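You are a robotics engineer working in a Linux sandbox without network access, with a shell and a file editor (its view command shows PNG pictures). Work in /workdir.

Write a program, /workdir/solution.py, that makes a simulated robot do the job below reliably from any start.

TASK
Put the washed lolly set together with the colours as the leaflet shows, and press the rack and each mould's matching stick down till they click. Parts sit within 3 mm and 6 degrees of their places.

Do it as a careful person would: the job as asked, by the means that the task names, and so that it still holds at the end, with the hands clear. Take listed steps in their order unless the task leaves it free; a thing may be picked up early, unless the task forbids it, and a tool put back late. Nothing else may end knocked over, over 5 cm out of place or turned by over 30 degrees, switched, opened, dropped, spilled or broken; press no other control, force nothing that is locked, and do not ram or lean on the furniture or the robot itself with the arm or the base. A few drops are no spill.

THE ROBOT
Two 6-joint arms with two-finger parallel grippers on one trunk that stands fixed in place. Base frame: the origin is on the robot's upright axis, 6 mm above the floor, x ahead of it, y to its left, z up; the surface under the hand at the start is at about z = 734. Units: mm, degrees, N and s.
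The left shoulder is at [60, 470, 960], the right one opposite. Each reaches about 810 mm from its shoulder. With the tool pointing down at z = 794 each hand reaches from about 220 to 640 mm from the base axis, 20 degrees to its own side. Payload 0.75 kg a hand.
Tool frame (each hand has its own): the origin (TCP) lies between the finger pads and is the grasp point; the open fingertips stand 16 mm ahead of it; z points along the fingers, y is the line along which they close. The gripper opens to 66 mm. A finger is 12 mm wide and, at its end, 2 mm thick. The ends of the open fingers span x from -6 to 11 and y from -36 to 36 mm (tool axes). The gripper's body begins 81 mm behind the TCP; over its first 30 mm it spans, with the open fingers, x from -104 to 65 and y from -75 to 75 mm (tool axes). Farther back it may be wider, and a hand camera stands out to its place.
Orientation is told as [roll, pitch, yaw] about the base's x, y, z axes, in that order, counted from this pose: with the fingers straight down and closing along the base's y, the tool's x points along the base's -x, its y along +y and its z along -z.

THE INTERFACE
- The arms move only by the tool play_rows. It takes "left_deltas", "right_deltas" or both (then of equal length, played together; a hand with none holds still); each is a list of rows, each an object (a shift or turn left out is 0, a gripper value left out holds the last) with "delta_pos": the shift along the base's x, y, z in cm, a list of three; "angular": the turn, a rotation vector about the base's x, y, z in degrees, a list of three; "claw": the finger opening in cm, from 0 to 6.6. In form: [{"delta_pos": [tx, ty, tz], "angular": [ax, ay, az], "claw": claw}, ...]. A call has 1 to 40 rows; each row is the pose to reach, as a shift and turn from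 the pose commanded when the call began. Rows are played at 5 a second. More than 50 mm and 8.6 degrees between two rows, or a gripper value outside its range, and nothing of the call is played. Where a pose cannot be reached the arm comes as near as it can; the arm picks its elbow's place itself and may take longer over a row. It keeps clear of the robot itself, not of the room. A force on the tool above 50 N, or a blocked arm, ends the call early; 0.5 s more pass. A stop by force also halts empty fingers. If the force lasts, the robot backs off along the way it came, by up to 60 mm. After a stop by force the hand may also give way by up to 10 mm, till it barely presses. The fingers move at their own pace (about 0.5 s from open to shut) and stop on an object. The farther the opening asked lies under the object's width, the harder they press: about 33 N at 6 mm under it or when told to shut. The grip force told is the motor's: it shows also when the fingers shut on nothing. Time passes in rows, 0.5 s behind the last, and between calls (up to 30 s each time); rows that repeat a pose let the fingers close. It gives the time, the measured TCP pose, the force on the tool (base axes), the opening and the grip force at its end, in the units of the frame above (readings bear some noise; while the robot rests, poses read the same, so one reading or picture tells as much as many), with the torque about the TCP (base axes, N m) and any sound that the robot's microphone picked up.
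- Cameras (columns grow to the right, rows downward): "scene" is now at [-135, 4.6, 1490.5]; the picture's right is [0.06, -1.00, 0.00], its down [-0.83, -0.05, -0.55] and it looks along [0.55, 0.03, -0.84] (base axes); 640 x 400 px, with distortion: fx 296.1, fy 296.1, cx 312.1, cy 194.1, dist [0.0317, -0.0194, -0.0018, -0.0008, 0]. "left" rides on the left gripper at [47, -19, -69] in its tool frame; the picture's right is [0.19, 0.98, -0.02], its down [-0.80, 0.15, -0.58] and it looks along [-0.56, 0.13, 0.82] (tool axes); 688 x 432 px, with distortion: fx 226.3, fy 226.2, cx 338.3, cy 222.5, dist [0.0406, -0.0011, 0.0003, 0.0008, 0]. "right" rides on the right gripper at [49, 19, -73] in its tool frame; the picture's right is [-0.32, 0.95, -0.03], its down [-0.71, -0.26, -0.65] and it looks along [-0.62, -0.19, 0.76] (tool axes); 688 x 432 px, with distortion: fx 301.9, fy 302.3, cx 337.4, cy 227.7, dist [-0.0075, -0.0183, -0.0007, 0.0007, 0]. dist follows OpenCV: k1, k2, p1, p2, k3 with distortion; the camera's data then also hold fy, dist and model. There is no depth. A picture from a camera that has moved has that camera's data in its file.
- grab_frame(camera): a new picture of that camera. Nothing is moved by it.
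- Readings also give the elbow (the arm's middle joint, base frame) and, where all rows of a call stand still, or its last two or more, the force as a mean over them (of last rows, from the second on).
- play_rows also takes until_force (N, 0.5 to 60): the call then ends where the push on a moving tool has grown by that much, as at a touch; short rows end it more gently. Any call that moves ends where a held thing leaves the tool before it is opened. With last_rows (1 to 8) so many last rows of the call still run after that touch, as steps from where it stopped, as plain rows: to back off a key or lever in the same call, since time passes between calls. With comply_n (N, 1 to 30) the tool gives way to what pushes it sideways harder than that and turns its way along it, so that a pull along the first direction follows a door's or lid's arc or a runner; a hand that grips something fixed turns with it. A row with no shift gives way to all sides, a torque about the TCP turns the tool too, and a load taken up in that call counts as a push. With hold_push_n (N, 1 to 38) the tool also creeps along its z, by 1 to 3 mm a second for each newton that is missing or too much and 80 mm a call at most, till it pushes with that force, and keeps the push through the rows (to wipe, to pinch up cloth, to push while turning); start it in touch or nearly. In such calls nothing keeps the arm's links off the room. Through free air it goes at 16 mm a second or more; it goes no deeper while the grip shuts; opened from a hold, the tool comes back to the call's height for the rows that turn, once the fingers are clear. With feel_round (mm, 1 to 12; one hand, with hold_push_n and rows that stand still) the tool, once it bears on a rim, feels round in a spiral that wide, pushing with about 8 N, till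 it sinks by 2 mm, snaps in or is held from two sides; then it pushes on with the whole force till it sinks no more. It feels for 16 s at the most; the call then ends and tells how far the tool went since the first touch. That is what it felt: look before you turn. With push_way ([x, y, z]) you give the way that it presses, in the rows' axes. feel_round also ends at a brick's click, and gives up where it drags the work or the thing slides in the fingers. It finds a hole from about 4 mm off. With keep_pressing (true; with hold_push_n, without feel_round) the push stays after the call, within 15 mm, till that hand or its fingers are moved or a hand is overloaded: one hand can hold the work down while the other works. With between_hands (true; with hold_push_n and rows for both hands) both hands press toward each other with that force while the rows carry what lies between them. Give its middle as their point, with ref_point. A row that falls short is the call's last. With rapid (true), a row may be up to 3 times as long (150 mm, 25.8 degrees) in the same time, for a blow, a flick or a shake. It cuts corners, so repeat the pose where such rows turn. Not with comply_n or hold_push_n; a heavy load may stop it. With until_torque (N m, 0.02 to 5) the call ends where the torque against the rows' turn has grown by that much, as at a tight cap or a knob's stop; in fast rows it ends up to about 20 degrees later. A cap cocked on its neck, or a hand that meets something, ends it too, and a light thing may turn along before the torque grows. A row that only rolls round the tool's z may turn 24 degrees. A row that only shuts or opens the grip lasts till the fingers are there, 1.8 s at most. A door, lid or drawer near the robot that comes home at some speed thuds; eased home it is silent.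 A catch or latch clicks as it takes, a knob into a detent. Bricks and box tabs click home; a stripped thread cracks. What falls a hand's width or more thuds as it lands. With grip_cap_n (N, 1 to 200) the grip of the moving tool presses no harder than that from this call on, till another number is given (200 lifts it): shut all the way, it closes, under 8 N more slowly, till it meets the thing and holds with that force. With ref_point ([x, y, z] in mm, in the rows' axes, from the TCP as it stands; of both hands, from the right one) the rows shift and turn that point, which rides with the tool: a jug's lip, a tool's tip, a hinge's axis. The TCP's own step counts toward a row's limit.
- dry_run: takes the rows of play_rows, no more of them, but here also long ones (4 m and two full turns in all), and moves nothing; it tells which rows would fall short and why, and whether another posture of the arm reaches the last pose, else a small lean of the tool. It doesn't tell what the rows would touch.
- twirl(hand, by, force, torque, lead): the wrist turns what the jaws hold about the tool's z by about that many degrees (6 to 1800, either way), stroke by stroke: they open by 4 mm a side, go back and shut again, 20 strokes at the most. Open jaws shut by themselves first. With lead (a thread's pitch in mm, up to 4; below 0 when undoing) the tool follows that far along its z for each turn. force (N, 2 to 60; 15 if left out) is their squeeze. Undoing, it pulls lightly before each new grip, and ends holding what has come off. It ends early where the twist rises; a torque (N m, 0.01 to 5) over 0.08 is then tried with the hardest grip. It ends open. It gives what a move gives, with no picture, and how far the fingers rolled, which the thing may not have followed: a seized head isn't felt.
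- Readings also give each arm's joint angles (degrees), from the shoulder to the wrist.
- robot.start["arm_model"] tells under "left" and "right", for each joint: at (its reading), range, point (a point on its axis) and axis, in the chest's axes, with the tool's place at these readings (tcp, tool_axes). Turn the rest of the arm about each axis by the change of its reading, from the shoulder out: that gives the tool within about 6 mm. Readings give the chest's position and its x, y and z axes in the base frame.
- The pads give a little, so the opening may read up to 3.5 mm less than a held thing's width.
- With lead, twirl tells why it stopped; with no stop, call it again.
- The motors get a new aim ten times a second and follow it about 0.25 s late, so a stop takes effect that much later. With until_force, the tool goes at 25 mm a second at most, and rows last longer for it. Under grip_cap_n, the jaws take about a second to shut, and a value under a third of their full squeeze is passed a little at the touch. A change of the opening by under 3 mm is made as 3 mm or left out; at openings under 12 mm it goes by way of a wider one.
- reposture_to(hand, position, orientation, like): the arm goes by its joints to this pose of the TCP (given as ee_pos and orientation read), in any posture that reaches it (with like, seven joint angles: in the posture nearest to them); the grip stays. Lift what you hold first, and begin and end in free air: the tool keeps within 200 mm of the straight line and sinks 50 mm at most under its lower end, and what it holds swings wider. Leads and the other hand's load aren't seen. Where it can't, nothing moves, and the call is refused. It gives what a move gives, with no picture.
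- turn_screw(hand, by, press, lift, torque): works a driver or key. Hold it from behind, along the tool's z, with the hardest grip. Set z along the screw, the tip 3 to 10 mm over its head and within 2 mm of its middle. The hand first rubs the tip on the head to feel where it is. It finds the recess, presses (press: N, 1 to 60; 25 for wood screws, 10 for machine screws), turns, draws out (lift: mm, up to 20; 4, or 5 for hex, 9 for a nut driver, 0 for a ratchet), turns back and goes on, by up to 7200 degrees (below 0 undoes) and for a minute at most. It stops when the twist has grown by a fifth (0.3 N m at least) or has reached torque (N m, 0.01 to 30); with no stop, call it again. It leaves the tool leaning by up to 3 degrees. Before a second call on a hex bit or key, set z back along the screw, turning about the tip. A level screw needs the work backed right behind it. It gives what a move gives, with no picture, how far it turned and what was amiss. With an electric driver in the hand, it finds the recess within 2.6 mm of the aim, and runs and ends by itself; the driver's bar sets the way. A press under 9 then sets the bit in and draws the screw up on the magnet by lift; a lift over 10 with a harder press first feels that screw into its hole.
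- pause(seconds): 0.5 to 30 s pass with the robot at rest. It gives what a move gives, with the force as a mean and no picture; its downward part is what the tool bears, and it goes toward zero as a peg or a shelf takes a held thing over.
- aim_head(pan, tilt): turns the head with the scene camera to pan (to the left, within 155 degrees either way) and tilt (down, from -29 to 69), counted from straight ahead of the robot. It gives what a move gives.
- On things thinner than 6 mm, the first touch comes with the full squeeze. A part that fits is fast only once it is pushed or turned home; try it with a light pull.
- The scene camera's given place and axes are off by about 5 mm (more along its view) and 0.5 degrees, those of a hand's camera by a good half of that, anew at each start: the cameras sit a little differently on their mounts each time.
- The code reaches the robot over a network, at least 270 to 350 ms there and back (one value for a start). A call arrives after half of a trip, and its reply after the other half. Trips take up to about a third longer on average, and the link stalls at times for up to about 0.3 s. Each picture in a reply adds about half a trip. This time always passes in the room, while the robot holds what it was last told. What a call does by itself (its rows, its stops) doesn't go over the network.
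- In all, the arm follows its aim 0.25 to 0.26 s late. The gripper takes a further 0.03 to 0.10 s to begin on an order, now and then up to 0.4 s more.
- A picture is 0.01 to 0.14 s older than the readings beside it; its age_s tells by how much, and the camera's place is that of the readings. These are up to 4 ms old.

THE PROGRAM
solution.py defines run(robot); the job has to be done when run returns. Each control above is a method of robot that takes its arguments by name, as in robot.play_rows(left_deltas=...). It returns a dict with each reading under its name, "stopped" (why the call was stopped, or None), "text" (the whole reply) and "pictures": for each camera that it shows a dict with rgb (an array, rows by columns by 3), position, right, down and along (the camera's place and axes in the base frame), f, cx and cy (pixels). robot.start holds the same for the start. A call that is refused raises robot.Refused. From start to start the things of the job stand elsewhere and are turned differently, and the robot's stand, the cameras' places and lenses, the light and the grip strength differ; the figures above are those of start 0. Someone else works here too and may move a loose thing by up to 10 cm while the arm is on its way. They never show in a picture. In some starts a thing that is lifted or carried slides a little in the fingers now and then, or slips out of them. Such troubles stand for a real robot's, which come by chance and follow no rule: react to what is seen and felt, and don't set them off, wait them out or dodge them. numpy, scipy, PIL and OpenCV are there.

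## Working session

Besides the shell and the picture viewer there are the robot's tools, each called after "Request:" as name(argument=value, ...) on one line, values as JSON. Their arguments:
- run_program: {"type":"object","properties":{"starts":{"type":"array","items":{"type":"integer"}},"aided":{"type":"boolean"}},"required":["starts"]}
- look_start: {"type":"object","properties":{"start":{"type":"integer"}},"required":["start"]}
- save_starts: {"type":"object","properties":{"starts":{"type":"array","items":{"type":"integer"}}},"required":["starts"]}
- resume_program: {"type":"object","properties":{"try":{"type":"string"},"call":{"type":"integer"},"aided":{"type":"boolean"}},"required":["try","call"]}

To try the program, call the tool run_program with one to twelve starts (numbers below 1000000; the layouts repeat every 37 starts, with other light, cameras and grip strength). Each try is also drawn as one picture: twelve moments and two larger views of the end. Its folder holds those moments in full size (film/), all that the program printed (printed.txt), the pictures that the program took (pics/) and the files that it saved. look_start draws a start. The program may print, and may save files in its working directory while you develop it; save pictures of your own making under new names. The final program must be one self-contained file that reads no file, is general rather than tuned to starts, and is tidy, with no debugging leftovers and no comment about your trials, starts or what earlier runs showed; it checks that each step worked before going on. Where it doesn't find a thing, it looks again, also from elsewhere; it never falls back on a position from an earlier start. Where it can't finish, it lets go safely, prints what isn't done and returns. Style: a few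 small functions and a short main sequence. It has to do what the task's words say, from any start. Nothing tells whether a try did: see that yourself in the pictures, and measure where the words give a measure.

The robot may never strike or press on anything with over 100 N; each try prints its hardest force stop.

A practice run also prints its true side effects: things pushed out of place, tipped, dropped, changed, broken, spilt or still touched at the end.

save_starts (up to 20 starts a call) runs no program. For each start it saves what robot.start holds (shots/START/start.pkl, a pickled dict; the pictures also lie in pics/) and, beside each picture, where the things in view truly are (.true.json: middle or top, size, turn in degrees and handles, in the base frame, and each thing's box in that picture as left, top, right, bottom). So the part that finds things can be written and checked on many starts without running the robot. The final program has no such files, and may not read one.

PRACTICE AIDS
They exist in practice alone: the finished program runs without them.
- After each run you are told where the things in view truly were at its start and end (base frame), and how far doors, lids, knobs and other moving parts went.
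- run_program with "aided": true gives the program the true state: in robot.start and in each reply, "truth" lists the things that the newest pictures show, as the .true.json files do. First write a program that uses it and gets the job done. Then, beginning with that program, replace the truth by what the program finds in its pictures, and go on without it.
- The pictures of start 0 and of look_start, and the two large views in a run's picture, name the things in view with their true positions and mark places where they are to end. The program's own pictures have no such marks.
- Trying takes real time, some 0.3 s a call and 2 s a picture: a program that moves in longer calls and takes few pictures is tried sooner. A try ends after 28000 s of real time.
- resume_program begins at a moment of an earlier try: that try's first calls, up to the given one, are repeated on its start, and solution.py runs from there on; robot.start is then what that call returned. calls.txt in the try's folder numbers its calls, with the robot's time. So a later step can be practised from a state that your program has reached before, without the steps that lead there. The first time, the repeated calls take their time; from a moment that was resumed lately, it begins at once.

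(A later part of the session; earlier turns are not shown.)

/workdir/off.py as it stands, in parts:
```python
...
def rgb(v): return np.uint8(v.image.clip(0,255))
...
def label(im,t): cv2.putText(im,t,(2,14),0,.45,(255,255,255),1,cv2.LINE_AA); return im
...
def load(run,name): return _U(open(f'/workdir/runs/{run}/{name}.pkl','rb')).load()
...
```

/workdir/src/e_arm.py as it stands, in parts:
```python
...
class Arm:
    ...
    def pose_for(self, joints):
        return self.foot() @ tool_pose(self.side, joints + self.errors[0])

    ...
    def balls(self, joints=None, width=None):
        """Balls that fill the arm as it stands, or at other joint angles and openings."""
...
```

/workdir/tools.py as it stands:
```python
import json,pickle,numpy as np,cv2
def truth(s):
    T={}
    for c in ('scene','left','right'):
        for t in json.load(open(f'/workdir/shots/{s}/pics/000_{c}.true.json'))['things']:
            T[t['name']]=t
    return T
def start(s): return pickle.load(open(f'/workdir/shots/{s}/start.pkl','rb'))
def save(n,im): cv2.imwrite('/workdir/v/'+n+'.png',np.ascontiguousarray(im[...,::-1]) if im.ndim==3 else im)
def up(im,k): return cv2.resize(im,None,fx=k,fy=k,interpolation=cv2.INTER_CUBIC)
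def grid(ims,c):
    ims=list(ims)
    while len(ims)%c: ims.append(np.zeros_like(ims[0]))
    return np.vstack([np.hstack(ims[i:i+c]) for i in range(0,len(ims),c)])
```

View /workdir/v/p.png

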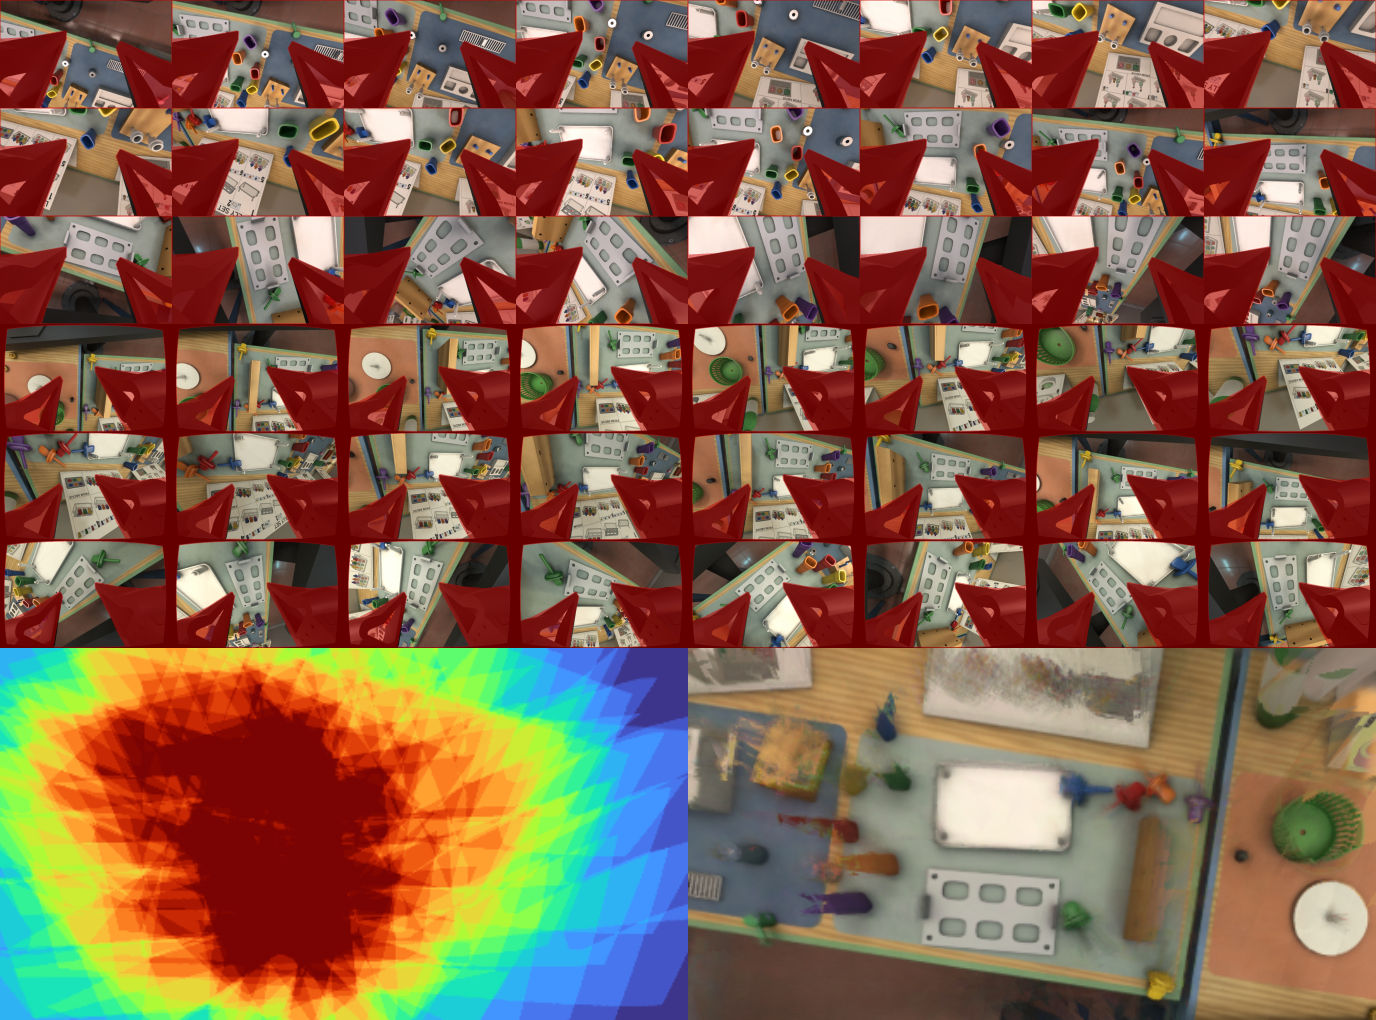

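Request:
run_program(starts=[1,4,19,21,22,26,27,30,33,34,35,36])

```text
start 1: the program ran to its end; ended at 192 s after 102 calls; force stops 0; side effects: none; picture: runs/021_start1/film.png
truly, at the start (base frame, mm): lolly stand middle [536.0, -6.0, 779.0], turned 89.0 degrees; orange lolly mould middle [553.0, 315.0, 778.0], turned -139.0 degrees; blue lolly mould middle [647.0, 24.0, 778.0], turned 25.0 degrees; green lolly mould middle [606.0, 168.0, 778.0], turned -170.0 degrees; purple lolly mould middle [334.0, 242.0, 778.0], turned -68.0 degrees; yellow lolly mould middle [481.0, 163.0, 778.0], turned 94.0 degrees; red lolly mould middle [328.0, 342.0, 778.0], turned 73.0 degrees; lolly rack middle [378.0, 53.0, 755.0], turned -88.0 degrees; orange lolly stick middle [300.0, -243.0, 769.0], turned 74.0 degrees; blue lolly stick middle [626.0, -179.0, 763.0], turned -151.0 degrees; green lolly stick middle [541.0, -232.0, 792.0], turned -148.0 degrees; purple lolly stick middle [332.0, -276.0, 756.0], turned 55.0 degrees; yellow lolly stick middle [339.0, -108.0, 762.0], turned 86.0 degrees; red lolly stick middle [541.0, -146.0, 792.0], turned 109.0 degrees; stick block middle [461.0, -190.0, 757.0], turned -90.0 degrees; crank grip middle [436.0, -364.0, 754.0], turned 127.0 degrees
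truly, at the end (base frame, mm): lolly stand middle [536.0, -6.0, 779.0], turned 89.0 degrees; orange lolly mould middle [553.0, 315.0, 778.0], turned -139.0 degrees; blue lolly mould middle [647.0, 24.0, 778.0], turned 25.0 degrees; green lolly mould middle [606.0, 168.0, 778.0], turned -170.0 degrees; purple lolly mould middle [334.0, 242.0, 778.0], turned -68.0 degrees; yellow lolly mould middle [481.0, 163.0, 778.0], turned 94.0 degrees; red lolly mould middle [328.0, 342.0, 778.0], turned 73.0 degrees; lolly rack middle [378.0, 53.0, 755.0], turned -88.0 degrees; orange lolly stick middle [300.0, -243.0, 769.0], turned 74.0 degrees; blue lolly stick middle [626.0, -179.0, 763.0], turned -151.0 degrees; green lolly stick middle [541.0, -232.0, 792.0], turned -148.0 degrees; purple lolly stick middle [332.0, -276.0, 756.0], turned 55.0 degrees; yellow lolly stick middle [339.0, -108.0, 762.0], turned 86.0 degrees; red lolly stick middle [541.0, -146.0, 792.0], turned 109.0 degrees; green pump head middle [297.0, 458.0, 751.0], turned -57.0 degrees; drive plate middle [344.0, -466.0, 767.0], turned -135.0 degrees
real 138 cpu 8 ['CAL [11, 10] [0.44 0.57 0.65 1.09 0.74 0.4 ] [1.09 7.68 2.93 0.34 6.78]', '']

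start 4: the program ran to its end; ended at 193 s after 102 calls; force stops 0; side effects: none; picture: runs/021_start4/film.png
truly, at the start (base frame, mm): lolly stand middle [622.0, 51.0, 775.0], turned -91.0 degrees; purple lolly mould middle [587.0, 230.0, 774.0], turned -159.0 degrees; yellow lolly mould middle [733.0, 261.0, 774.0], turned 115.0 degrees; red lolly mould middle [350.0, 137.0, 774.0], turned -121.0 degrees; blue lolly mould middle [401.0, 274.0, 774.0], turned -22.0 degrees; orange lolly mould middle [505.0, 103.0, 774.0], turned -57.0 degrees; green lolly mould middle [470.0, 246.0, 774.0], turned -109.0 degrees; lolly rack middle [409.0, -74.0, 754.0], turned 83.0 degrees; purple lolly stick middle [588.0, -333.0, 761.0], turned -155.0 degrees; yellow lolly stick middle [575.0, -108.0, 761.0], turned 77.0 degrees; red lolly stick middle [630.0, -227.0, 761.0], turned -23.0 degrees; blue lolly stick middle [288.0, -192.0, 761.0], turned 66.0 degrees; orange lolly stick middle [534.0, -171.0, 761.0], turned 79.0 degrees; green lolly stick middle [345.0, -361.0, 739.0], turned 55.0 degrees; stick block middle [444.0, -267.0, 755.0], turned -99.0 degrees; green pump head middle [379.0, 361.0, 752.0], turned -94.0 degrees
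truly, at the end (base frame, mm): lolly stand middle [622.0, 51.0, 775.0], turned -91.0 degrees; purple lolly mould middle [587.0, 230.0, 774.0], turned -159.0 degrees; yellow lolly mould middle [733.0, 261.0, 774.0], turned 115.0 degrees; red lolly mould middle [350.0, 137.0, 774.0], turned -121.0 degrees; blue lolly mould middle [401.0, 274.0, 774.0], turned -22.0 degrees; orange lolly mould middle [505.0, 103.0, 774.0], turned -57.0 degrees; green lolly mould middle [470.0, 246.0, 774.0], turned -109.0 degrees; lolly rack middle [409.0, -74.0, 754.0], turned 83.0 degrees; purple lolly stick middle [588.0, -333.0, 761.0], turned -155.0 degrees; yellow lolly stick middle [575.0, -108.0, 761.0], turned 77.0 degrees; red lolly stick middle [630.0, -227.0, 761.0], turned -23.0 degrees; blue lolly stick middle [288.0, -192.0, 761.0], turned 66.0 degrees; orange lolly stick middle [534.0, -171.0, 761.0], turned 79.0 degrees; green lolly stick middle [345.0, -361.0, 739.0], turned 55.0 degrees; crank grip middle [394.0, -452.0, 755.0], turned 101.0 degrees; drive plate middle [309.0, -542.0, 767.0], turned -145.0 degrees
real 139 cpu 8 ['CAL [14, 11] [0.7  0.57 1.01 3.41 1.08 0.42] [-0.68 -0.32  2.72 -0.67 -5.31]', '']

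start 19: the program ran to its end; ended at 189 s after 102 calls; force stops 0; side effects: none; picture: runs/021_start19/film.png
truly, at the start (base frame, mm): lolly stand middle [572.0, 37.0, 766.0], turned 86.0 degrees; purple lolly mould middle [709.0, 300.0, 765.0], turned -30.0 degrees; yellow lolly mould middle [466.0, 255.0, 766.0], turned 70.0 degrees; orange lolly mould middle [344.0, 209.0, 766.0], turned -90.0 degrees; green lolly mould middle [465.0, 9.0, 766.0], turned 66.0 degrees; blue lolly mould middle [631.0, 253.0, 766.0], turned 129.0 degrees; red lolly mould middle [373.0, 384.0, 766.0], turned -169.0 degrees; lolly rack middle [356.0, 30.0, 745.0], turned 88.0 degrees; purple lolly stick middle [305.0, -139.0, 752.0], turned 29.0 degrees; yellow lolly stick middle [283.0, -202.0, 752.0], turned -64.0 degrees; orange lolly stick middle [596.0, -213.0, 752.0], turned -31.0 degrees; green lolly stick middle [390.0, -281.0, 752.0], turned 51.0 degrees; blue lolly stick middle [526.0, -289.0, 752.0], turned 90.0 degrees; red lolly stick middle [533.0, -147.0, 752.0], turned 71.0 degrees; stick block middle [424.0, -201.0, 747.0], turned -99.0 degrees; pump collar middle [448.0, 389.0, 749.0], turned 135.0 degrees
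truly, at the end (base frame, mm): lolly stand middle [572.0, 37.0, 766.0], turned 86.0 degrees; purple lolly mould middle [709.0, 300.0, 765.0], turned -30.0 degrees; yellow lolly mould middle [466.0, 255.0, 766.0], turned 70.0 degrees; orange lolly mould middle [344.0, 209.0, 766.0], turned -90.0 degrees; green lolly mould middle [465.0, 9.0, 766.0], turned 66.0 degrees; blue lolly mould middle [631.0, 253.0, 766.0], turned 129.0 degrees; red lolly mould middle [373.0, 384.0, 766.0], turned -169.0 degrees; lolly rack middle [356.0, 30.0, 745.0], turned 88.0 degrees; purple lolly stick middle [305.0, -139.0, 752.0], turned 29.0 degrees; yellow lolly stick middle [283.0, -202.0, 752.0], turned -64.0 degrees; orange lolly stick middle [596.0, -213.0, 752.0], turned -31.0 degrees; green lolly stick middle [390.0, -281.0, 752.0], turned 51.0 degrees; blue lolly stick middle [526.0, -289.0, 752.0], turned 90.0 degrees; red lolly stick middle [533.0, -147.0, 752.0], turned 71.0 degrees; drive plate middle [287.0, -465.0, 762.0], turned -93.0 degrees; green pump head middle [405.0, 487.0, 744.0], turned -50.0 degrees
real 138 cpu 11 ['CAL [15, 10] [1.   0.74 1.05 1.86 2.04 0.47] [-4.66 -8.8  -4.53 -0.52 -7.11]', '']

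start 21: the program ran to its end; ended at 199 s after 102 calls; force stops 0; side effects: none; picture: runs/021_start21/film.png
truly, at the start (base frame, mm): lolly stand middle [561.0, 109.0, 777.0], turned -71.0 degrees; yellow lolly mould middle [339.0, 194.0, 776.0], turned 101.0 degrees; green lolly mould middle [405.0, 276.0, 776.0], turned -83.0 degrees; red lolly mould middle [276.0, 384.0, 776.0], turned -19.0 degrees; purple lolly mould middle [548.0, 268.0, 776.0], turned -151.0 degrees; orange lolly mould middle [622.0, 333.0, 776.0], turned 49.0 degrees; blue lolly mould middle [335.0, 291.0, 776.0], turned -62.0 degrees; lolly rack middle [374.0, 46.0, 755.0], turned -88.0 degrees; yellow lolly stick middle [407.0, -102.0, 789.0], turned -57.0 degrees; green lolly stick middle [493.0, -47.0, 762.0], turned 66.0 degrees; red lolly stick middle [606.0, -62.0, 762.0], turned 170.0 degrees; purple lolly stick middle [674.0, -38.0, 756.0], turned -43.0 degrees; orange lolly stick middle [343.0, -193.0, 762.0], turned 13.0 degrees; blue lolly stick middle [511.0, -224.0, 762.0], turned 71.0 degrees; stick block middle [486.0, -134.0, 757.0], turned -84.0 degrees; pump collar middle [397.0, 471.0, 757.0], turned 64.0 degrees
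truly, at the end (base frame, mm): lolly stand middle [561.0, 109.0, 777.0], turned -71.0 degrees; yellow lolly mould middle [339.0, 194.0, 776.0], turned 101.0 degrees; green lolly mould middle [405.0, 276.0, 776.0], turned -83.0 degrees; red lolly mould middle [276.0, 384.0, 776.0], turned -19.0 degrees; purple lolly mould middle [548.0, 268.0, 776.0], turned -151.0 degrees; orange lolly mould middle [622.0, 333.0, 776.0], turned 49.0 degrees; blue lolly mould middle [335.0, 291.0, 776.0], turned -62.0 degrees; lolly rack middle [374.0, 46.0, 755.0], turned -88.0 degrees; yellow lolly stick middle [407.0, -102.0, 789.0], turned -57.0 degrees; green lolly stick middle [493.0, -47.0, 762.0], turned 66.0 degrees; red lolly stick middle [606.0, -62.0, 762.0], turned 170.0 degrees; purple lolly stick middle [674.0, -38.0, 756.0], turned -43.0 degrees; orange lolly stick middle [343.0, -193.0, 762.0], turned 13.0 degrees; blue lolly stick middle [511.0, -224.0, 762.0], turned 71.0 degrees; green pump head middle [278.0, 464.0, 752.0], turned -119.0 degrees; pump collar middle [397.0, 471.0, 757.0], turned 64.0 degrees
real 144 cpu 8 ['CAL [10, 10] [0.68 0.56 0.88 0.97 0.96 0.52] [-1.89 -8.15  2.97  0.02 -0.62]', '']

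start 22: the program ran to its end; ended at 191 s after 102 calls; force stops 0; side effects: none; picture: runs/021_start22/film.png
truly, at the start (base frame, mm): lolly stand middle [514.0, -10.0, 775.0], turned -169.0 degrees; blue lolly mould middle [563.0, 139.0, 775.0], turned 155.0 degrees; yellow lolly mould middle [495.0, 135.0, 775.0], turned 111.0 degrees; purple lolly mould middle [334.0, 226.0, 775.0], turned -55.0 degrees; green lolly mould middle [406.0, 130.0, 775.0], turned -23.0 degrees; red lolly mould middle [642.0, 194.0, 775.0], turned -43.0 degrees; orange lolly mould middle [285.0, 169.0, 775.0], turned 105.0 degrees; lolly rack middle [320.0, -44.0, 751.0], turned 95.0 degrees; blue lolly stick middle [618.0, -256.0, 759.0], turned 11.0 degrees; yellow lolly stick middle [326.0, -337.0, 759.0], turned -26.0 degrees; purple lolly stick middle [307.0, -223.0, 760.0], turned -85.0 degrees; green lolly stick middle [514.0, -219.0, 759.0], turned -80.0 degrees; red lolly stick middle [633.0, -151.0, 757.0], turned 134.0 degrees; orange lolly stick middle [531.0, -139.0, 759.0], turned -151.0 degrees; pump collar middle [409.0, 212.0, 753.0], turned 77.0 degrees; green pump head middle [276.0, 309.0, 748.0], turned -19.0 degrees
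truly, at the end (base frame, mm): lolly stand middle [514.0, -10.0, 775.0], turned -169.0 degrees; blue lolly mould middle [563.0, 139.0, 775.0], turned 155.0 degrees; yellow lolly mould middle [495.0, 135.0, 775.0], turned 111.0 degrees; purple lolly mould middle [334.0, 226.0, 775.0], turned -55.0 degrees; green lolly mould middle [406.0, 130.0, 775.0], turned -23.0 degrees; red lolly mould middle [642.0, 194.0, 775.0], turned -43.0 degrees; orange lolly mould middle [285.0, 169.0, 775.0], turned 105.0 degrees; lolly rack middle [320.0, -44.0, 751.0], turned 95.0 degrees; blue lolly stick middle [618.0, -256.0, 759.0], turned 11.0 degrees; yellow lolly stick middle [326.0, -337.0, 759.0], turned -26.0 degrees; purple lolly stick middle [307.0, -223.0, 760.0], turned -85.0 degrees; green lolly stick middle [514.0, -219.0, 759.0], turned -80.0 degrees; red lolly stick middle [633.0, -151.0, 757.0], turned 134.0 degrees; orange lolly stick middle [531.0, -139.0, 759.0], turned -151.0 degrees; drip grid middle [323.0, 514.0, 749.0], turned -84.0 degrees; pump collar middle [374.0, 366.0, 753.0], turned 125.0 degrees
real 139 cpu 9 ['CAL [8, 13] [1.08 0.9  1.37 1.77 1.18 1.29] [ 6.3   4.73 -0.76  1.07  6.75]', '']

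start 26: the program ran to its end; ended at 0 s after 1 calls; force stops 0; side effects: none; picture: runs/021_start26/film.png
truly, at the start (base frame, mm): lolly stand middle [565.0, 9.0, 781.0], turned -14.0 degrees; yellow lolly mould middle [373.0, 327.0, 780.0], turned -8.0 degrees; green lolly mould middle [701.0, 193.0, 780.0], turned 167.0 degrees; red lolly mould middle [621.0, 192.0, 780.0], turned -142.0 degrees; purple lolly mould middle [485.0, 227.0, 780.0], turned 167.0 degrees; orange lolly mould middle [543.0, 207.0, 780.0], turned 81.0 degrees; blue lolly mould middle [405.0, 240.0, 780.0], turned 71.0 degrees; lolly rack middle [368.0, 18.0, 758.0], turned -102.0 degrees; yellow lolly stick middle [401.0, -328.0, 766.0], turned 56.0 degrees; green lolly stick middle [499.0, -140.0, 766.0], turned 46.0 degrees; red lolly stick middle [532.0, -297.0, 766.0], turned -35.0 degrees; purple lolly stick middle [243.0, -261.0, 766.0], turned -139.0 degrees; orange lolly stick middle [283.0, -158.0, 766.0], turned -62.0 degrees; blue lolly stick middle [596.0, -127.0, 766.0], turned -59.0 degrees; stick block middle [405.0, -233.0, 803.0], turned -103.0 degrees; pump collar middle [522.0, 314.0, 761.0], turned 105.0 degrees
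truly, at the end (base frame, mm): lolly stand middle [565.0, 9.0, 781.0], turned -14.0 degrees; yellow lolly mould middle [373.0, 327.0, 780.0], turned -8.0 degrees; green lolly mould middle [701.0, 193.0, 780.0], turned 167.0 degrees; red lolly mould middle [621.0, 192.0, 780.0], turned -142.0 degrees; purple lolly mould middle [485.0, 227.0, 780.0], turned 167.0 degrees; orange lolly mould middle [543.0, 207.0, 780.0], turned 81.0 degrees; blue lolly mould middle [405.0, 240.0, 780.0], turned 71.0 degrees; lolly rack middle [368.0, 18.0, 758.0], turned -102.0 degrees; yellow lolly stick middle [401.0, -328.0, 766.0], turned 56.0 degrees; green lolly stick middle [499.0, -140.0, 766.0], turned 46.0 degrees; red lolly stick middle [532.0, -297.0, 766.0], turned -35.0 degrees; purple lolly stick middle [243.0, -261.0, 766.0], turned -139.0 degrees; orange lolly stick middle [283.0, -158.0, 766.0], turned -62.0 degrees; blue lolly stick middle [596.0, -127.0, 766.0], turned -59.0 degrees; stick block middle [405.0, -233.0, 803.0], turned -103.0 degrees; pump collar middle [522.0, 314.0, 761.0], turned 105.0 degrees
CRASH r,name)(**kw)
           ~~~~~~~~~~~~~~~~~~^^^^^^
           ~~~~~~~~~~~~^^
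Refused: 6.609999999999999 is not a number from 0 to 6.6

real 0 cpu 0 ['Refused: 6.609999999999999 is not a number from 0 to 6.6', '']

start 27: the program ran to its end; ended at 184 s after 102 calls; force stops 0; side effects: none; picture: runs/021_start27/film.png
truly, at the start (base frame, mm): lolly stand middle [564.0, -166.0, 781.0], turned -103.0 degrees; purple lolly mould middle [592.0, 25.0, 780.0], turned -49.0 degrees; yellow lolly mould middle [302.0, -277.0, 780.0], turned -178.0 degrees; red lolly mould middle [341.0, 110.0, 780.0], turned 71.0 degrees; blue lolly mould middle [512.0, 32.0, 780.0], turned 27.0 degrees; orange lolly mould middle [386.0, 167.0, 780.0], turned -160.0 degrees; green lolly mould middle [415.0, 74.0, 780.0], turned 111.0 degrees; lolly rack middle [387.0, -142.0, 758.0], turned 77.0 degrees; purple lolly stick middle [650.0, -459.0, 765.0], turned -44.0 degrees; yellow lolly stick middle [319.0, -325.0, 766.0], turned -54.0 degrees; red lolly stick middle [369.0, -463.0, 765.0], turned -123.0 degrees; blue lolly stick middle [461.0, -475.0, 765.0], turned 84.0 degrees; orange lolly stick middle [603.0, -337.0, 766.0], turned -83.0 degrees; green lolly stick middle [327.0, -392.0, 780.0], turned 77.0 degrees; stick block middle [436.0, -383.0, 760.0], turned -96.0 degrees; pump collar middle [445.0, 211.0, 760.0], turned 92.0 degrees
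truly, at the end (base frame, mm): lolly stand middle [564.0, -166.0, 781.0], turned -103.0 degrees; purple lolly mould middle [592.0, 25.0, 780.0], turned -49.0 degrees; yellow lolly mould middle [302.0, -277.0, 780.0], turned -178.0 degrees; red lolly mould middle [341.0, 110.0, 780.0], turned 71.0 degrees; blue lolly mould middle [512.0, 32.0, 780.0], turned 27.0 degrees; orange lolly mould middle [386.0, 167.0, 780.0], turned -160.0 degrees; green lolly mould middle [415.0, 74.0, 780.0], turned 111.0 degrees; lolly rack middle [387.0, -142.0, 758.0], turned 77.0 degrees; purple lolly stick middle [650.0, -459.0, 765.0], turned -44.0 degrees; yellow lolly stick middle [319.0, -325.0, 766.0], turned -54.0 degrees; red lolly stick middle [369.0, -463.0, 765.0], turned -123.0 degrees; blue lolly stick middle [461.0, -475.0, 765.0], turned 84.0 degrees; orange lolly stick middle [603.0, -337.0, 766.0], turned -83.0 degrees; green lolly stick middle [327.0, -392.0, 780.0], turned 77.0 degrees; drip grid middle [405.0, 523.0, 756.0], turned -95.0 degrees; stick block middle [436.0, -383.0, 760.0], turned -96.0 degrees
real 136 cpu 8 ['CAL [10, 11] [0.73 0.68 1.03 2.17 1.87 0.69] [12.49 12.29  7.25 -0.22  1.34]', '']

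start 30: the program ran to its end; ended at 191 s after 102 calls; force stops 0; side effects: none; picture: runs/021_start30/film.png
truly, at the start (base frame, mm): lolly stand middle [514.0, 1.0, 766.0], turned -87.0 degrees; yellow lolly mould middle [540.0, 316.0, 766.0], turned -176.0 degrees; green lolly mould middle [342.0, 273.0, 766.0], turned -18.0 degrees; red lolly mould middle [578.0, 174.0, 766.0], turned -9.0 degrees; purple lolly mould middle [514.0, 206.0, 766.0], turned -63.0 degrees; orange lolly mould middle [626.0, -62.0, 766.0], turned -106.0 degrees; blue lolly mould middle [679.0, 259.0, 766.0], turned -124.0 degrees; lolly rack middle [355.0, 49.0, 745.0], turned -99.0 degrees; yellow lolly stick middle [523.0, -179.0, 752.0], turned 140.0 degrees; green lolly stick middle [355.0, -110.0, 752.0], turned 84.0 degrees; red lolly stick middle [582.0, -170.0, 752.0], turned -70.0 degrees; purple lolly stick middle [552.0, -275.0, 752.0], turned -64.0 degrees; orange lolly stick middle [355.0, -289.0, 752.0], turned -96.0 degrees; blue lolly stick middle [270.0, -176.0, 752.0], turned 163.0 degrees; stick block middle [405.0, -200.0, 747.0], turned -98.0 degrees; pump collar middle [413.0, 354.0, 748.0], turned 129.0 degrees
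truly, at the end (base frame, mm): lolly stand middle [514.0, 1.0, 766.0], turned -87.0 degrees; yellow lolly mould middle [540.0, 316.0, 766.0], turned -176.0 degrees; green lolly mould middle [342.0, 273.0, 766.0], turned -18.0 degrees; red lolly mould middle [578.0, 174.0, 766.0], turned -9.0 degrees; purple lolly mould middle [514.0, 206.0, 766.0], turned -63.0 degrees; orange lolly mould middle [626.0, -62.0, 766.0], turned -106.0 degrees; blue lolly mould middle [679.0, 259.0, 766.0], turned -124.0 degrees; lolly rack middle [355.0, 49.0, 745.0], turned -99.0 degrees; yellow lolly stick middle [523.0, -179.0, 752.0], turned 140.0 degrees; green lolly stick middle [355.0, -110.0, 752.0], turned 84.0 degrees; red lolly stick middle [582.0, -170.0, 752.0], turned -70.0 degrees; purple lolly stick middle [552.0, -275.0, 752.0], turned -64.0 degrees; orange lolly stick middle [355.0, -289.0, 752.0], turned -96.0 degrees; blue lolly stick middle [270.0, -176.0, 752.0], turned 163.0 degrees; green pump head middle [366.0, 412.0, 743.0], turned -50.0 degrees; drive plate middle [305.0, -430.0, 759.0], turned -107.0 degrees
real 148 cpu 9 ['CAL [13, 13] [0.92 0.71 1.33 1.76 1.32 0.55] [  2.99 -15.81  -5.7    0.55  -4.7 ]', '']

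start 33: the program ran to its end; ended at 0 s after 1 calls; force stops 0; side effects: none; picture: runs/021_start33/film.png
truly, at the start (base frame, mm): lolly stand middle [592.0, 25.0, 764.0], turned 78.0 degrees; purple lolly mould middle [422.0, 329.0, 764.0], turned -162.0 degrees; yellow lolly mould middle [579.0, 252.0, 764.0], turned -11.0 degrees; green lolly mould middle [408.0, 91.0, 764.0], turned -65.0 degrees; red lolly mould middle [534.0, 308.0, 764.0], turned -31.0 degrees; orange lolly mould middle [471.0, 241.0, 764.0], turned 28.0 degrees; blue lolly mould middle [636.0, 175.0, 764.0], turned 146.0 degrees; lolly rack middle [381.0, -8.0, 743.0], turned -8.0 degrees; purple lolly stick middle [531.0, -121.0, 750.0], turned 74.0 degrees; yellow lolly stick middle [301.0, -127.0, 750.0], turned 179.0 degrees; green lolly stick middle [520.0, -279.0, 750.0], turned 81.0 degrees; red lolly stick middle [603.0, -166.0, 750.0], turned -115.0 degrees; orange lolly stick middle [416.0, -276.0, 750.0], turned -111.0 degrees; blue lolly stick middle [441.0, -150.0, 776.0], turned 16.0 degrees; stick block middle [436.0, -188.0, 745.0], turned -98.0 degrees; crank grip middle [391.0, -351.0, 745.0], turned 142.0 degrees
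truly, at the end (base frame, mm): lolly stand middle [592.0, 25.0, 764.0], turned 78.0 degrees; purple lolly mould middle [422.0, 329.0, 764.0], turned -162.0 degrees; yellow lolly mould middle [579.0, 252.0, 764.0], turned -11.0 degrees; green lolly mould middle [408.0, 91.0, 764.0], turned -65.0 degrees; red lolly mould middle [534.0, 308.0, 764.0], turned -31.0 degrees; orange lolly mould middle [471.0, 241.0, 764.0], turned 28.0 degrees; blue lolly mould middle [636.0, 175.0, 764.0], turned 146.0 degrees; lolly rack middle [381.0, -8.0, 743.0], turned -8.0 degrees; purple lolly stick middle [531.0, -121.0, 750.0], turned 74.0 degrees; yellow lolly stick middle [301.0, -127.0, 750.0], turned 179.0 degrees; green lolly stick middle [520.0, -279.0, 750.0], turned 81.0 degrees; red lolly stick middle [603.0, -166.0, 750.0], turned -115.0 degrees; orange lolly stick middle [416.0, -276.0, 750.0], turned -111.0 degrees; blue lolly stick middle [441.0, -150.0, 776.0], turned 16.0 degrees; stick block middle [436.0, -188.0, 745.0], turned -98.0 degrees; crank grip middle [391.0, -351.0, 745.0], turned 142.0 degrees
CRASH r,name)(**kw)
           ~~~~~~~~~~~~~~~~~~^^^^^^
           ~~~~~~~~~~~~^^
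Refused: 6.609999999999999 is not a number from 0 to 6.6

real 0 cpu 0 ['Refused: 6.609999999999999 is not a number from 0 to 6.6', '']

start 34: the program ran to its end; ended at 201 s after 103 calls; force stops 0; side effects: none; picture: runs/021_start34/film.png
truly, at the start (base frame, mm): lolly stand middle [574.0, -64.0, 763.0], turned 153.0 degrees; purple lolly mould middle [375.0, 175.0, 763.0], turned -95.0 degrees; yellow lolly mould middle [481.0, 140.0, 763.0], turned 45.0 degrees; orange lolly mould middle [590.0, 149.0, 763.0], turned -84.0 degrees; green lolly mould middle [481.0, 61.0, 763.0], turned 51.0 degrees; blue lolly mould middle [366.0, 81.0, 763.0], turned -137.0 degrees; red lolly mould middle [397.0, 241.0, 763.0], turned 42.0 degrees; lolly rack middle [361.0, -81.0, 742.0], turned -109.0 degrees; purple lolly stick middle [692.0, -410.0, 749.0], turned 83.0 degrees; yellow lolly stick middle [293.0, -266.0, 749.0], turned -148.0 degrees; orange lolly stick middle [264.0, -338.0, 749.0], turned -85.0 degrees; green lolly stick middle [388.0, -377.0, 763.0], turned 111.0 degrees; blue lolly stick middle [443.0, -210.0, 771.0], turned 120.0 degrees; red lolly stick middle [564.0, -251.0, 749.0], turned -116.0 degrees; stick block middle [418.0, -324.0, 744.0], turned -103.0 degrees; green pump head middle [401.0, 302.0, 741.0], turned -83.0 degrees
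truly, at the end (base frame, mm): lolly stand middle [574.0, -64.0, 763.0], turned 153.0 degrees; purple lolly mould middle [375.0, 175.0, 763.0], turned -95.0 degrees; yellow lolly mould middle [481.0, 140.0, 763.0], turned 45.0 degrees; orange lolly mould middle [590.0, 149.0, 763.0], turned -84.0 degrees; green lolly mould middle [481.0, 61.0, 763.0], turned 51.0 degrees; blue lolly mould middle [366.0, 81.0, 763.0], turned -137.0 degrees; red lolly mould middle [397.0, 241.0, 763.0], turned 42.0 degrees; lolly rack middle [361.0, -81.0, 742.0], turned -109.0 degrees; purple lolly stick middle [692.0, -410.0, 749.0], turned 83.0 degrees; yellow lolly stick middle [293.0, -266.0, 749.0], turned -148.0 degrees; orange lolly stick middle [264.0, -338.0, 749.0], turned -85.0 degrees; green lolly stick middle [388.0, -377.0, 763.0], turned 111.0 degrees; blue lolly stick middle [443.0, -210.0, 771.0], turned 120.0 degrees; red lolly stick middle [564.0, -251.0, 749.0], turned -116.0 degrees; crank grip middle [369.0, -485.0, 744.0], turned 114.0 degrees; drive plate middle [309.0, -594.0, 758.0], turned -87.0 degrees
real 143 cpu 8 ['CAL [13, 11] [0.59 0.52 0.8  1.46 1.19 0.52] [ 1.5  -9.45 -7.6  -0.45 -6.9 ]', '']

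start 35: the program ran to its end; ended at 200 s after 102 calls; force stops 0; side effects: none; picture: runs/021_start35/film.png
truly, at the start (base frame, mm): lolly stand middle [565.0, -23.0, 782.0], turned -102.0 degrees; purple lolly mould middle [444.0, 236.0, 781.0], turned -166.0 degrees; yellow lolly mould middle [482.0, 171.0, 781.0], turned -55.0 degrees; green lolly mould middle [596.0, 239.0, 781.0], turned 89.0 degrees; red lolly mould middle [407.0, 316.0, 781.0], turned 21.0 degrees; orange lolly mould middle [604.0, 165.0, 781.0], turned -17.0 degrees; blue lolly mould middle [682.0, 179.0, 781.0], turned 157.0 degrees; lolly rack middle [398.0, 1.0, 758.0], turned -105.0 degrees; purple lolly stick middle [636.0, -292.0, 766.0], turned 43.0 degrees; yellow lolly stick middle [267.0, -176.0, 766.0], turned 123.0 degrees; green lolly stick middle [580.0, -195.0, 760.0], turned 163.0 degrees; red lolly stick middle [432.0, -406.0, 772.0], turned -10.0 degrees; orange lolly stick middle [573.0, -258.0, 762.0], turned 18.0 degrees; blue lolly stick middle [535.0, -173.0, 769.0], turned -58.0 degrees; stick block middle [430.0, -228.0, 760.0], turned -104.0 degrees; crank grip middle [378.0, -379.0, 759.0], turned 50.0 degrees
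truly, at the end (base frame, mm): lolly stand middle [565.0, -23.0, 782.0], turned -102.0 degrees; purple lolly mould middle [444.0, 236.0, 781.0], turned -166.0 degrees; yellow lolly mould middle [482.0, 171.0, 781.0], turned -55.0 degrees; green lolly mould middle [596.0, 239.0, 781.0], turned 89.0 degrees; red lolly mould middle [407.0, 316.0, 781.0], turned 21.0 degrees; orange lolly mould middle [604.0, 165.0, 781.0], turned -17.0 degrees; blue lolly mould middle [682.0, 179.0, 781.0], turned 157.0 degrees; lolly rack middle [398.0, 1.0, 758.0], turned -105.0 degrees; purple lolly stick middle [636.0, -292.0, 766.0], turned 43.0 degrees; yellow lolly stick middle [267.0, -176.0, 766.0], turned 123.0 degrees; green lolly stick middle [580.0, -195.0, 760.0], turned 163.0 degrees; red lolly stick middle [432.0, -406.0, 772.0], turned -10.0 degrees; orange lolly stick middle [573.0, -258.0, 762.0], turned 18.0 degrees; blue lolly stick middle [535.0, -173.0, 769.0], turned -58.0 degrees; drive plate middle [292.0, -441.0, 770.0], turned -74.0 degrees; crank grip middle [378.0, -379.0, 759.0], turned 50.0 degrees
real 146 cpu 9 ['CAL [12, 10] [0.69 0.7  0.68 4.85 2.11 0.69] [-6.21 -0.07  5.19 -0.09  7.35]', '']

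start 36: the program ran to its end; ended at 188 s after 102 calls; force stops 0; side effects: flask tipped; flask was pushed out of place; picture: runs/021_start36/film.png
truly, at the start (base frame, mm): lolly stand middle [571.0, 2.0, 777.0], turned -110.0 degrees; yellow lolly mould middle [568.0, 158.0, 777.0], turned -133.0 degrees; green lolly mould middle [437.0, 338.0, 777.0], turned 112.0 degrees; red lolly mould middle [517.0, 291.0, 777.0], turned -52.0 degrees; purple lolly mould middle [633.0, 185.0, 777.0], turned -38.0 degrees; orange lolly mould middle [584.0, 228.0, 777.0], turned 52.0 degrees; blue lolly mould middle [506.0, 173.0, 777.0], turned 79.0 degrees; lolly rack middle [386.0, 12.0, 757.0], turned -90.0 degrees; yellow lolly stick middle [491.0, -115.0, 770.0], turned 76.0 degrees; green lolly stick middle [606.0, -171.0, 764.0], turned 147.0 degrees; red lolly stick middle [571.0, -262.0, 764.0], turned -100.0 degrees; purple lolly stick middle [516.0, -337.0, 742.0], turned 94.0 degrees; orange lolly stick middle [290.0, -250.0, 764.0], turned -140.0 degrees; blue lolly stick middle [307.0, -153.0, 764.0], turned 107.0 degrees; stick block middle [439.0, -213.0, 758.0], turned -100.0 degrees; crank grip middle [405.0, -368.0, 758.0], turned 37.0 degrees
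truly, at the end (base frame, mm): lolly stand middle [571.0, 2.0, 777.0], turned -110.0 degrees; yellow lolly mould middle [568.0, 158.0, 777.0], turned -133.0 degrees; green lolly mould middle [437.0, 338.0, 777.0], turned 112.0 degrees; red lolly mould middle [517.0, 291.0, 777.0], turned -52.0 degrees; purple lolly mould middle [633.0, 185.0, 777.0], turned -38.0 degrees; orange lolly mould middle [584.0, 228.0, 777.0], turned 52.0 degrees; blue lolly mould middle [506.0, 173.0, 777.0], turned 79.0 degrees; lolly rack middle [386.0, 12.0, 757.0], turned -90.0 degrees; yellow lolly stick middle [491.0, -115.0, 770.0], turned 76.0 degrees; green lolly stick middle [606.0, -171.0, 764.0], turned 147.0 degrees; red lolly stick middle [570.0, -268.0, 769.0], turned 108.0 degrees; purple lolly stick middle [516.0, -337.0, 742.0], turned 94.0 degrees; orange lolly stick middle [290.0, -250.0, 764.0], turned -140.0 degrees; blue lolly stick middle [307.0, -153.0, 764.0], turned 107.0 degrees; drive plate middle [314.0, -447.0, 772.0], turned -91.0 degrees; crank grip middle [405.0, -368.0, 758.0], turned 37.0 degrees
real 141 cpu 8 ['CAL [7, 15] [1.16 0.88 0.99 1.47 1.22 0.97] [-2.51  3.85  6.14 -1.49 -7.21]', '']
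```

```bash
cd /workdir; cat > t1.py <<'E'
from off import *
d=load('021_start36','look')
ims=[label(cv2.resize(rgb(v),(344,216),interpolation=cv2.INTER_AREA),str(i)) for i,v in enumerate(d['views']) if 27<=i<35]
R=d['bench'].arms[1]
for v in d['views'][27:35]: print(R.pose_for(v.joints)[:3,3], R.balls(v.joints)[:,0].max())
sc=[cv2.resize(a,(688,430)) for a in (start(36)['pictures']['scene']['rgb'],rgb(d['scene']))]
save('p',np.vstack([grid(ims,4),np.hstack(sc)]))
for s in range(37):
    for n,t in truth(s).items():
        if t['size'][2]>125 or t['centre'][2]>815: print(s,n,t['centre'],t['size'])
E
python t1.py 2>&1 | head -60
```

```text
[ 481.01 -281.88  978.64] 612.8922120540168
[ 520.94 -391.01  979.91] 645.9920763874508
[ 552.26 -300.33  973.84] 667.9196804226978
[ 590.84 -396.09  973.09] 697.272090132125
[ 610.55 -318.54  961.89] 694.7202511970711
[ 601.   -238.86  951.41] 681.679792230412
[ 571.2  -169.87  924.84] 670.2471540311809
[ 543.95 -233.62  970.41] 656.1844396830737
```

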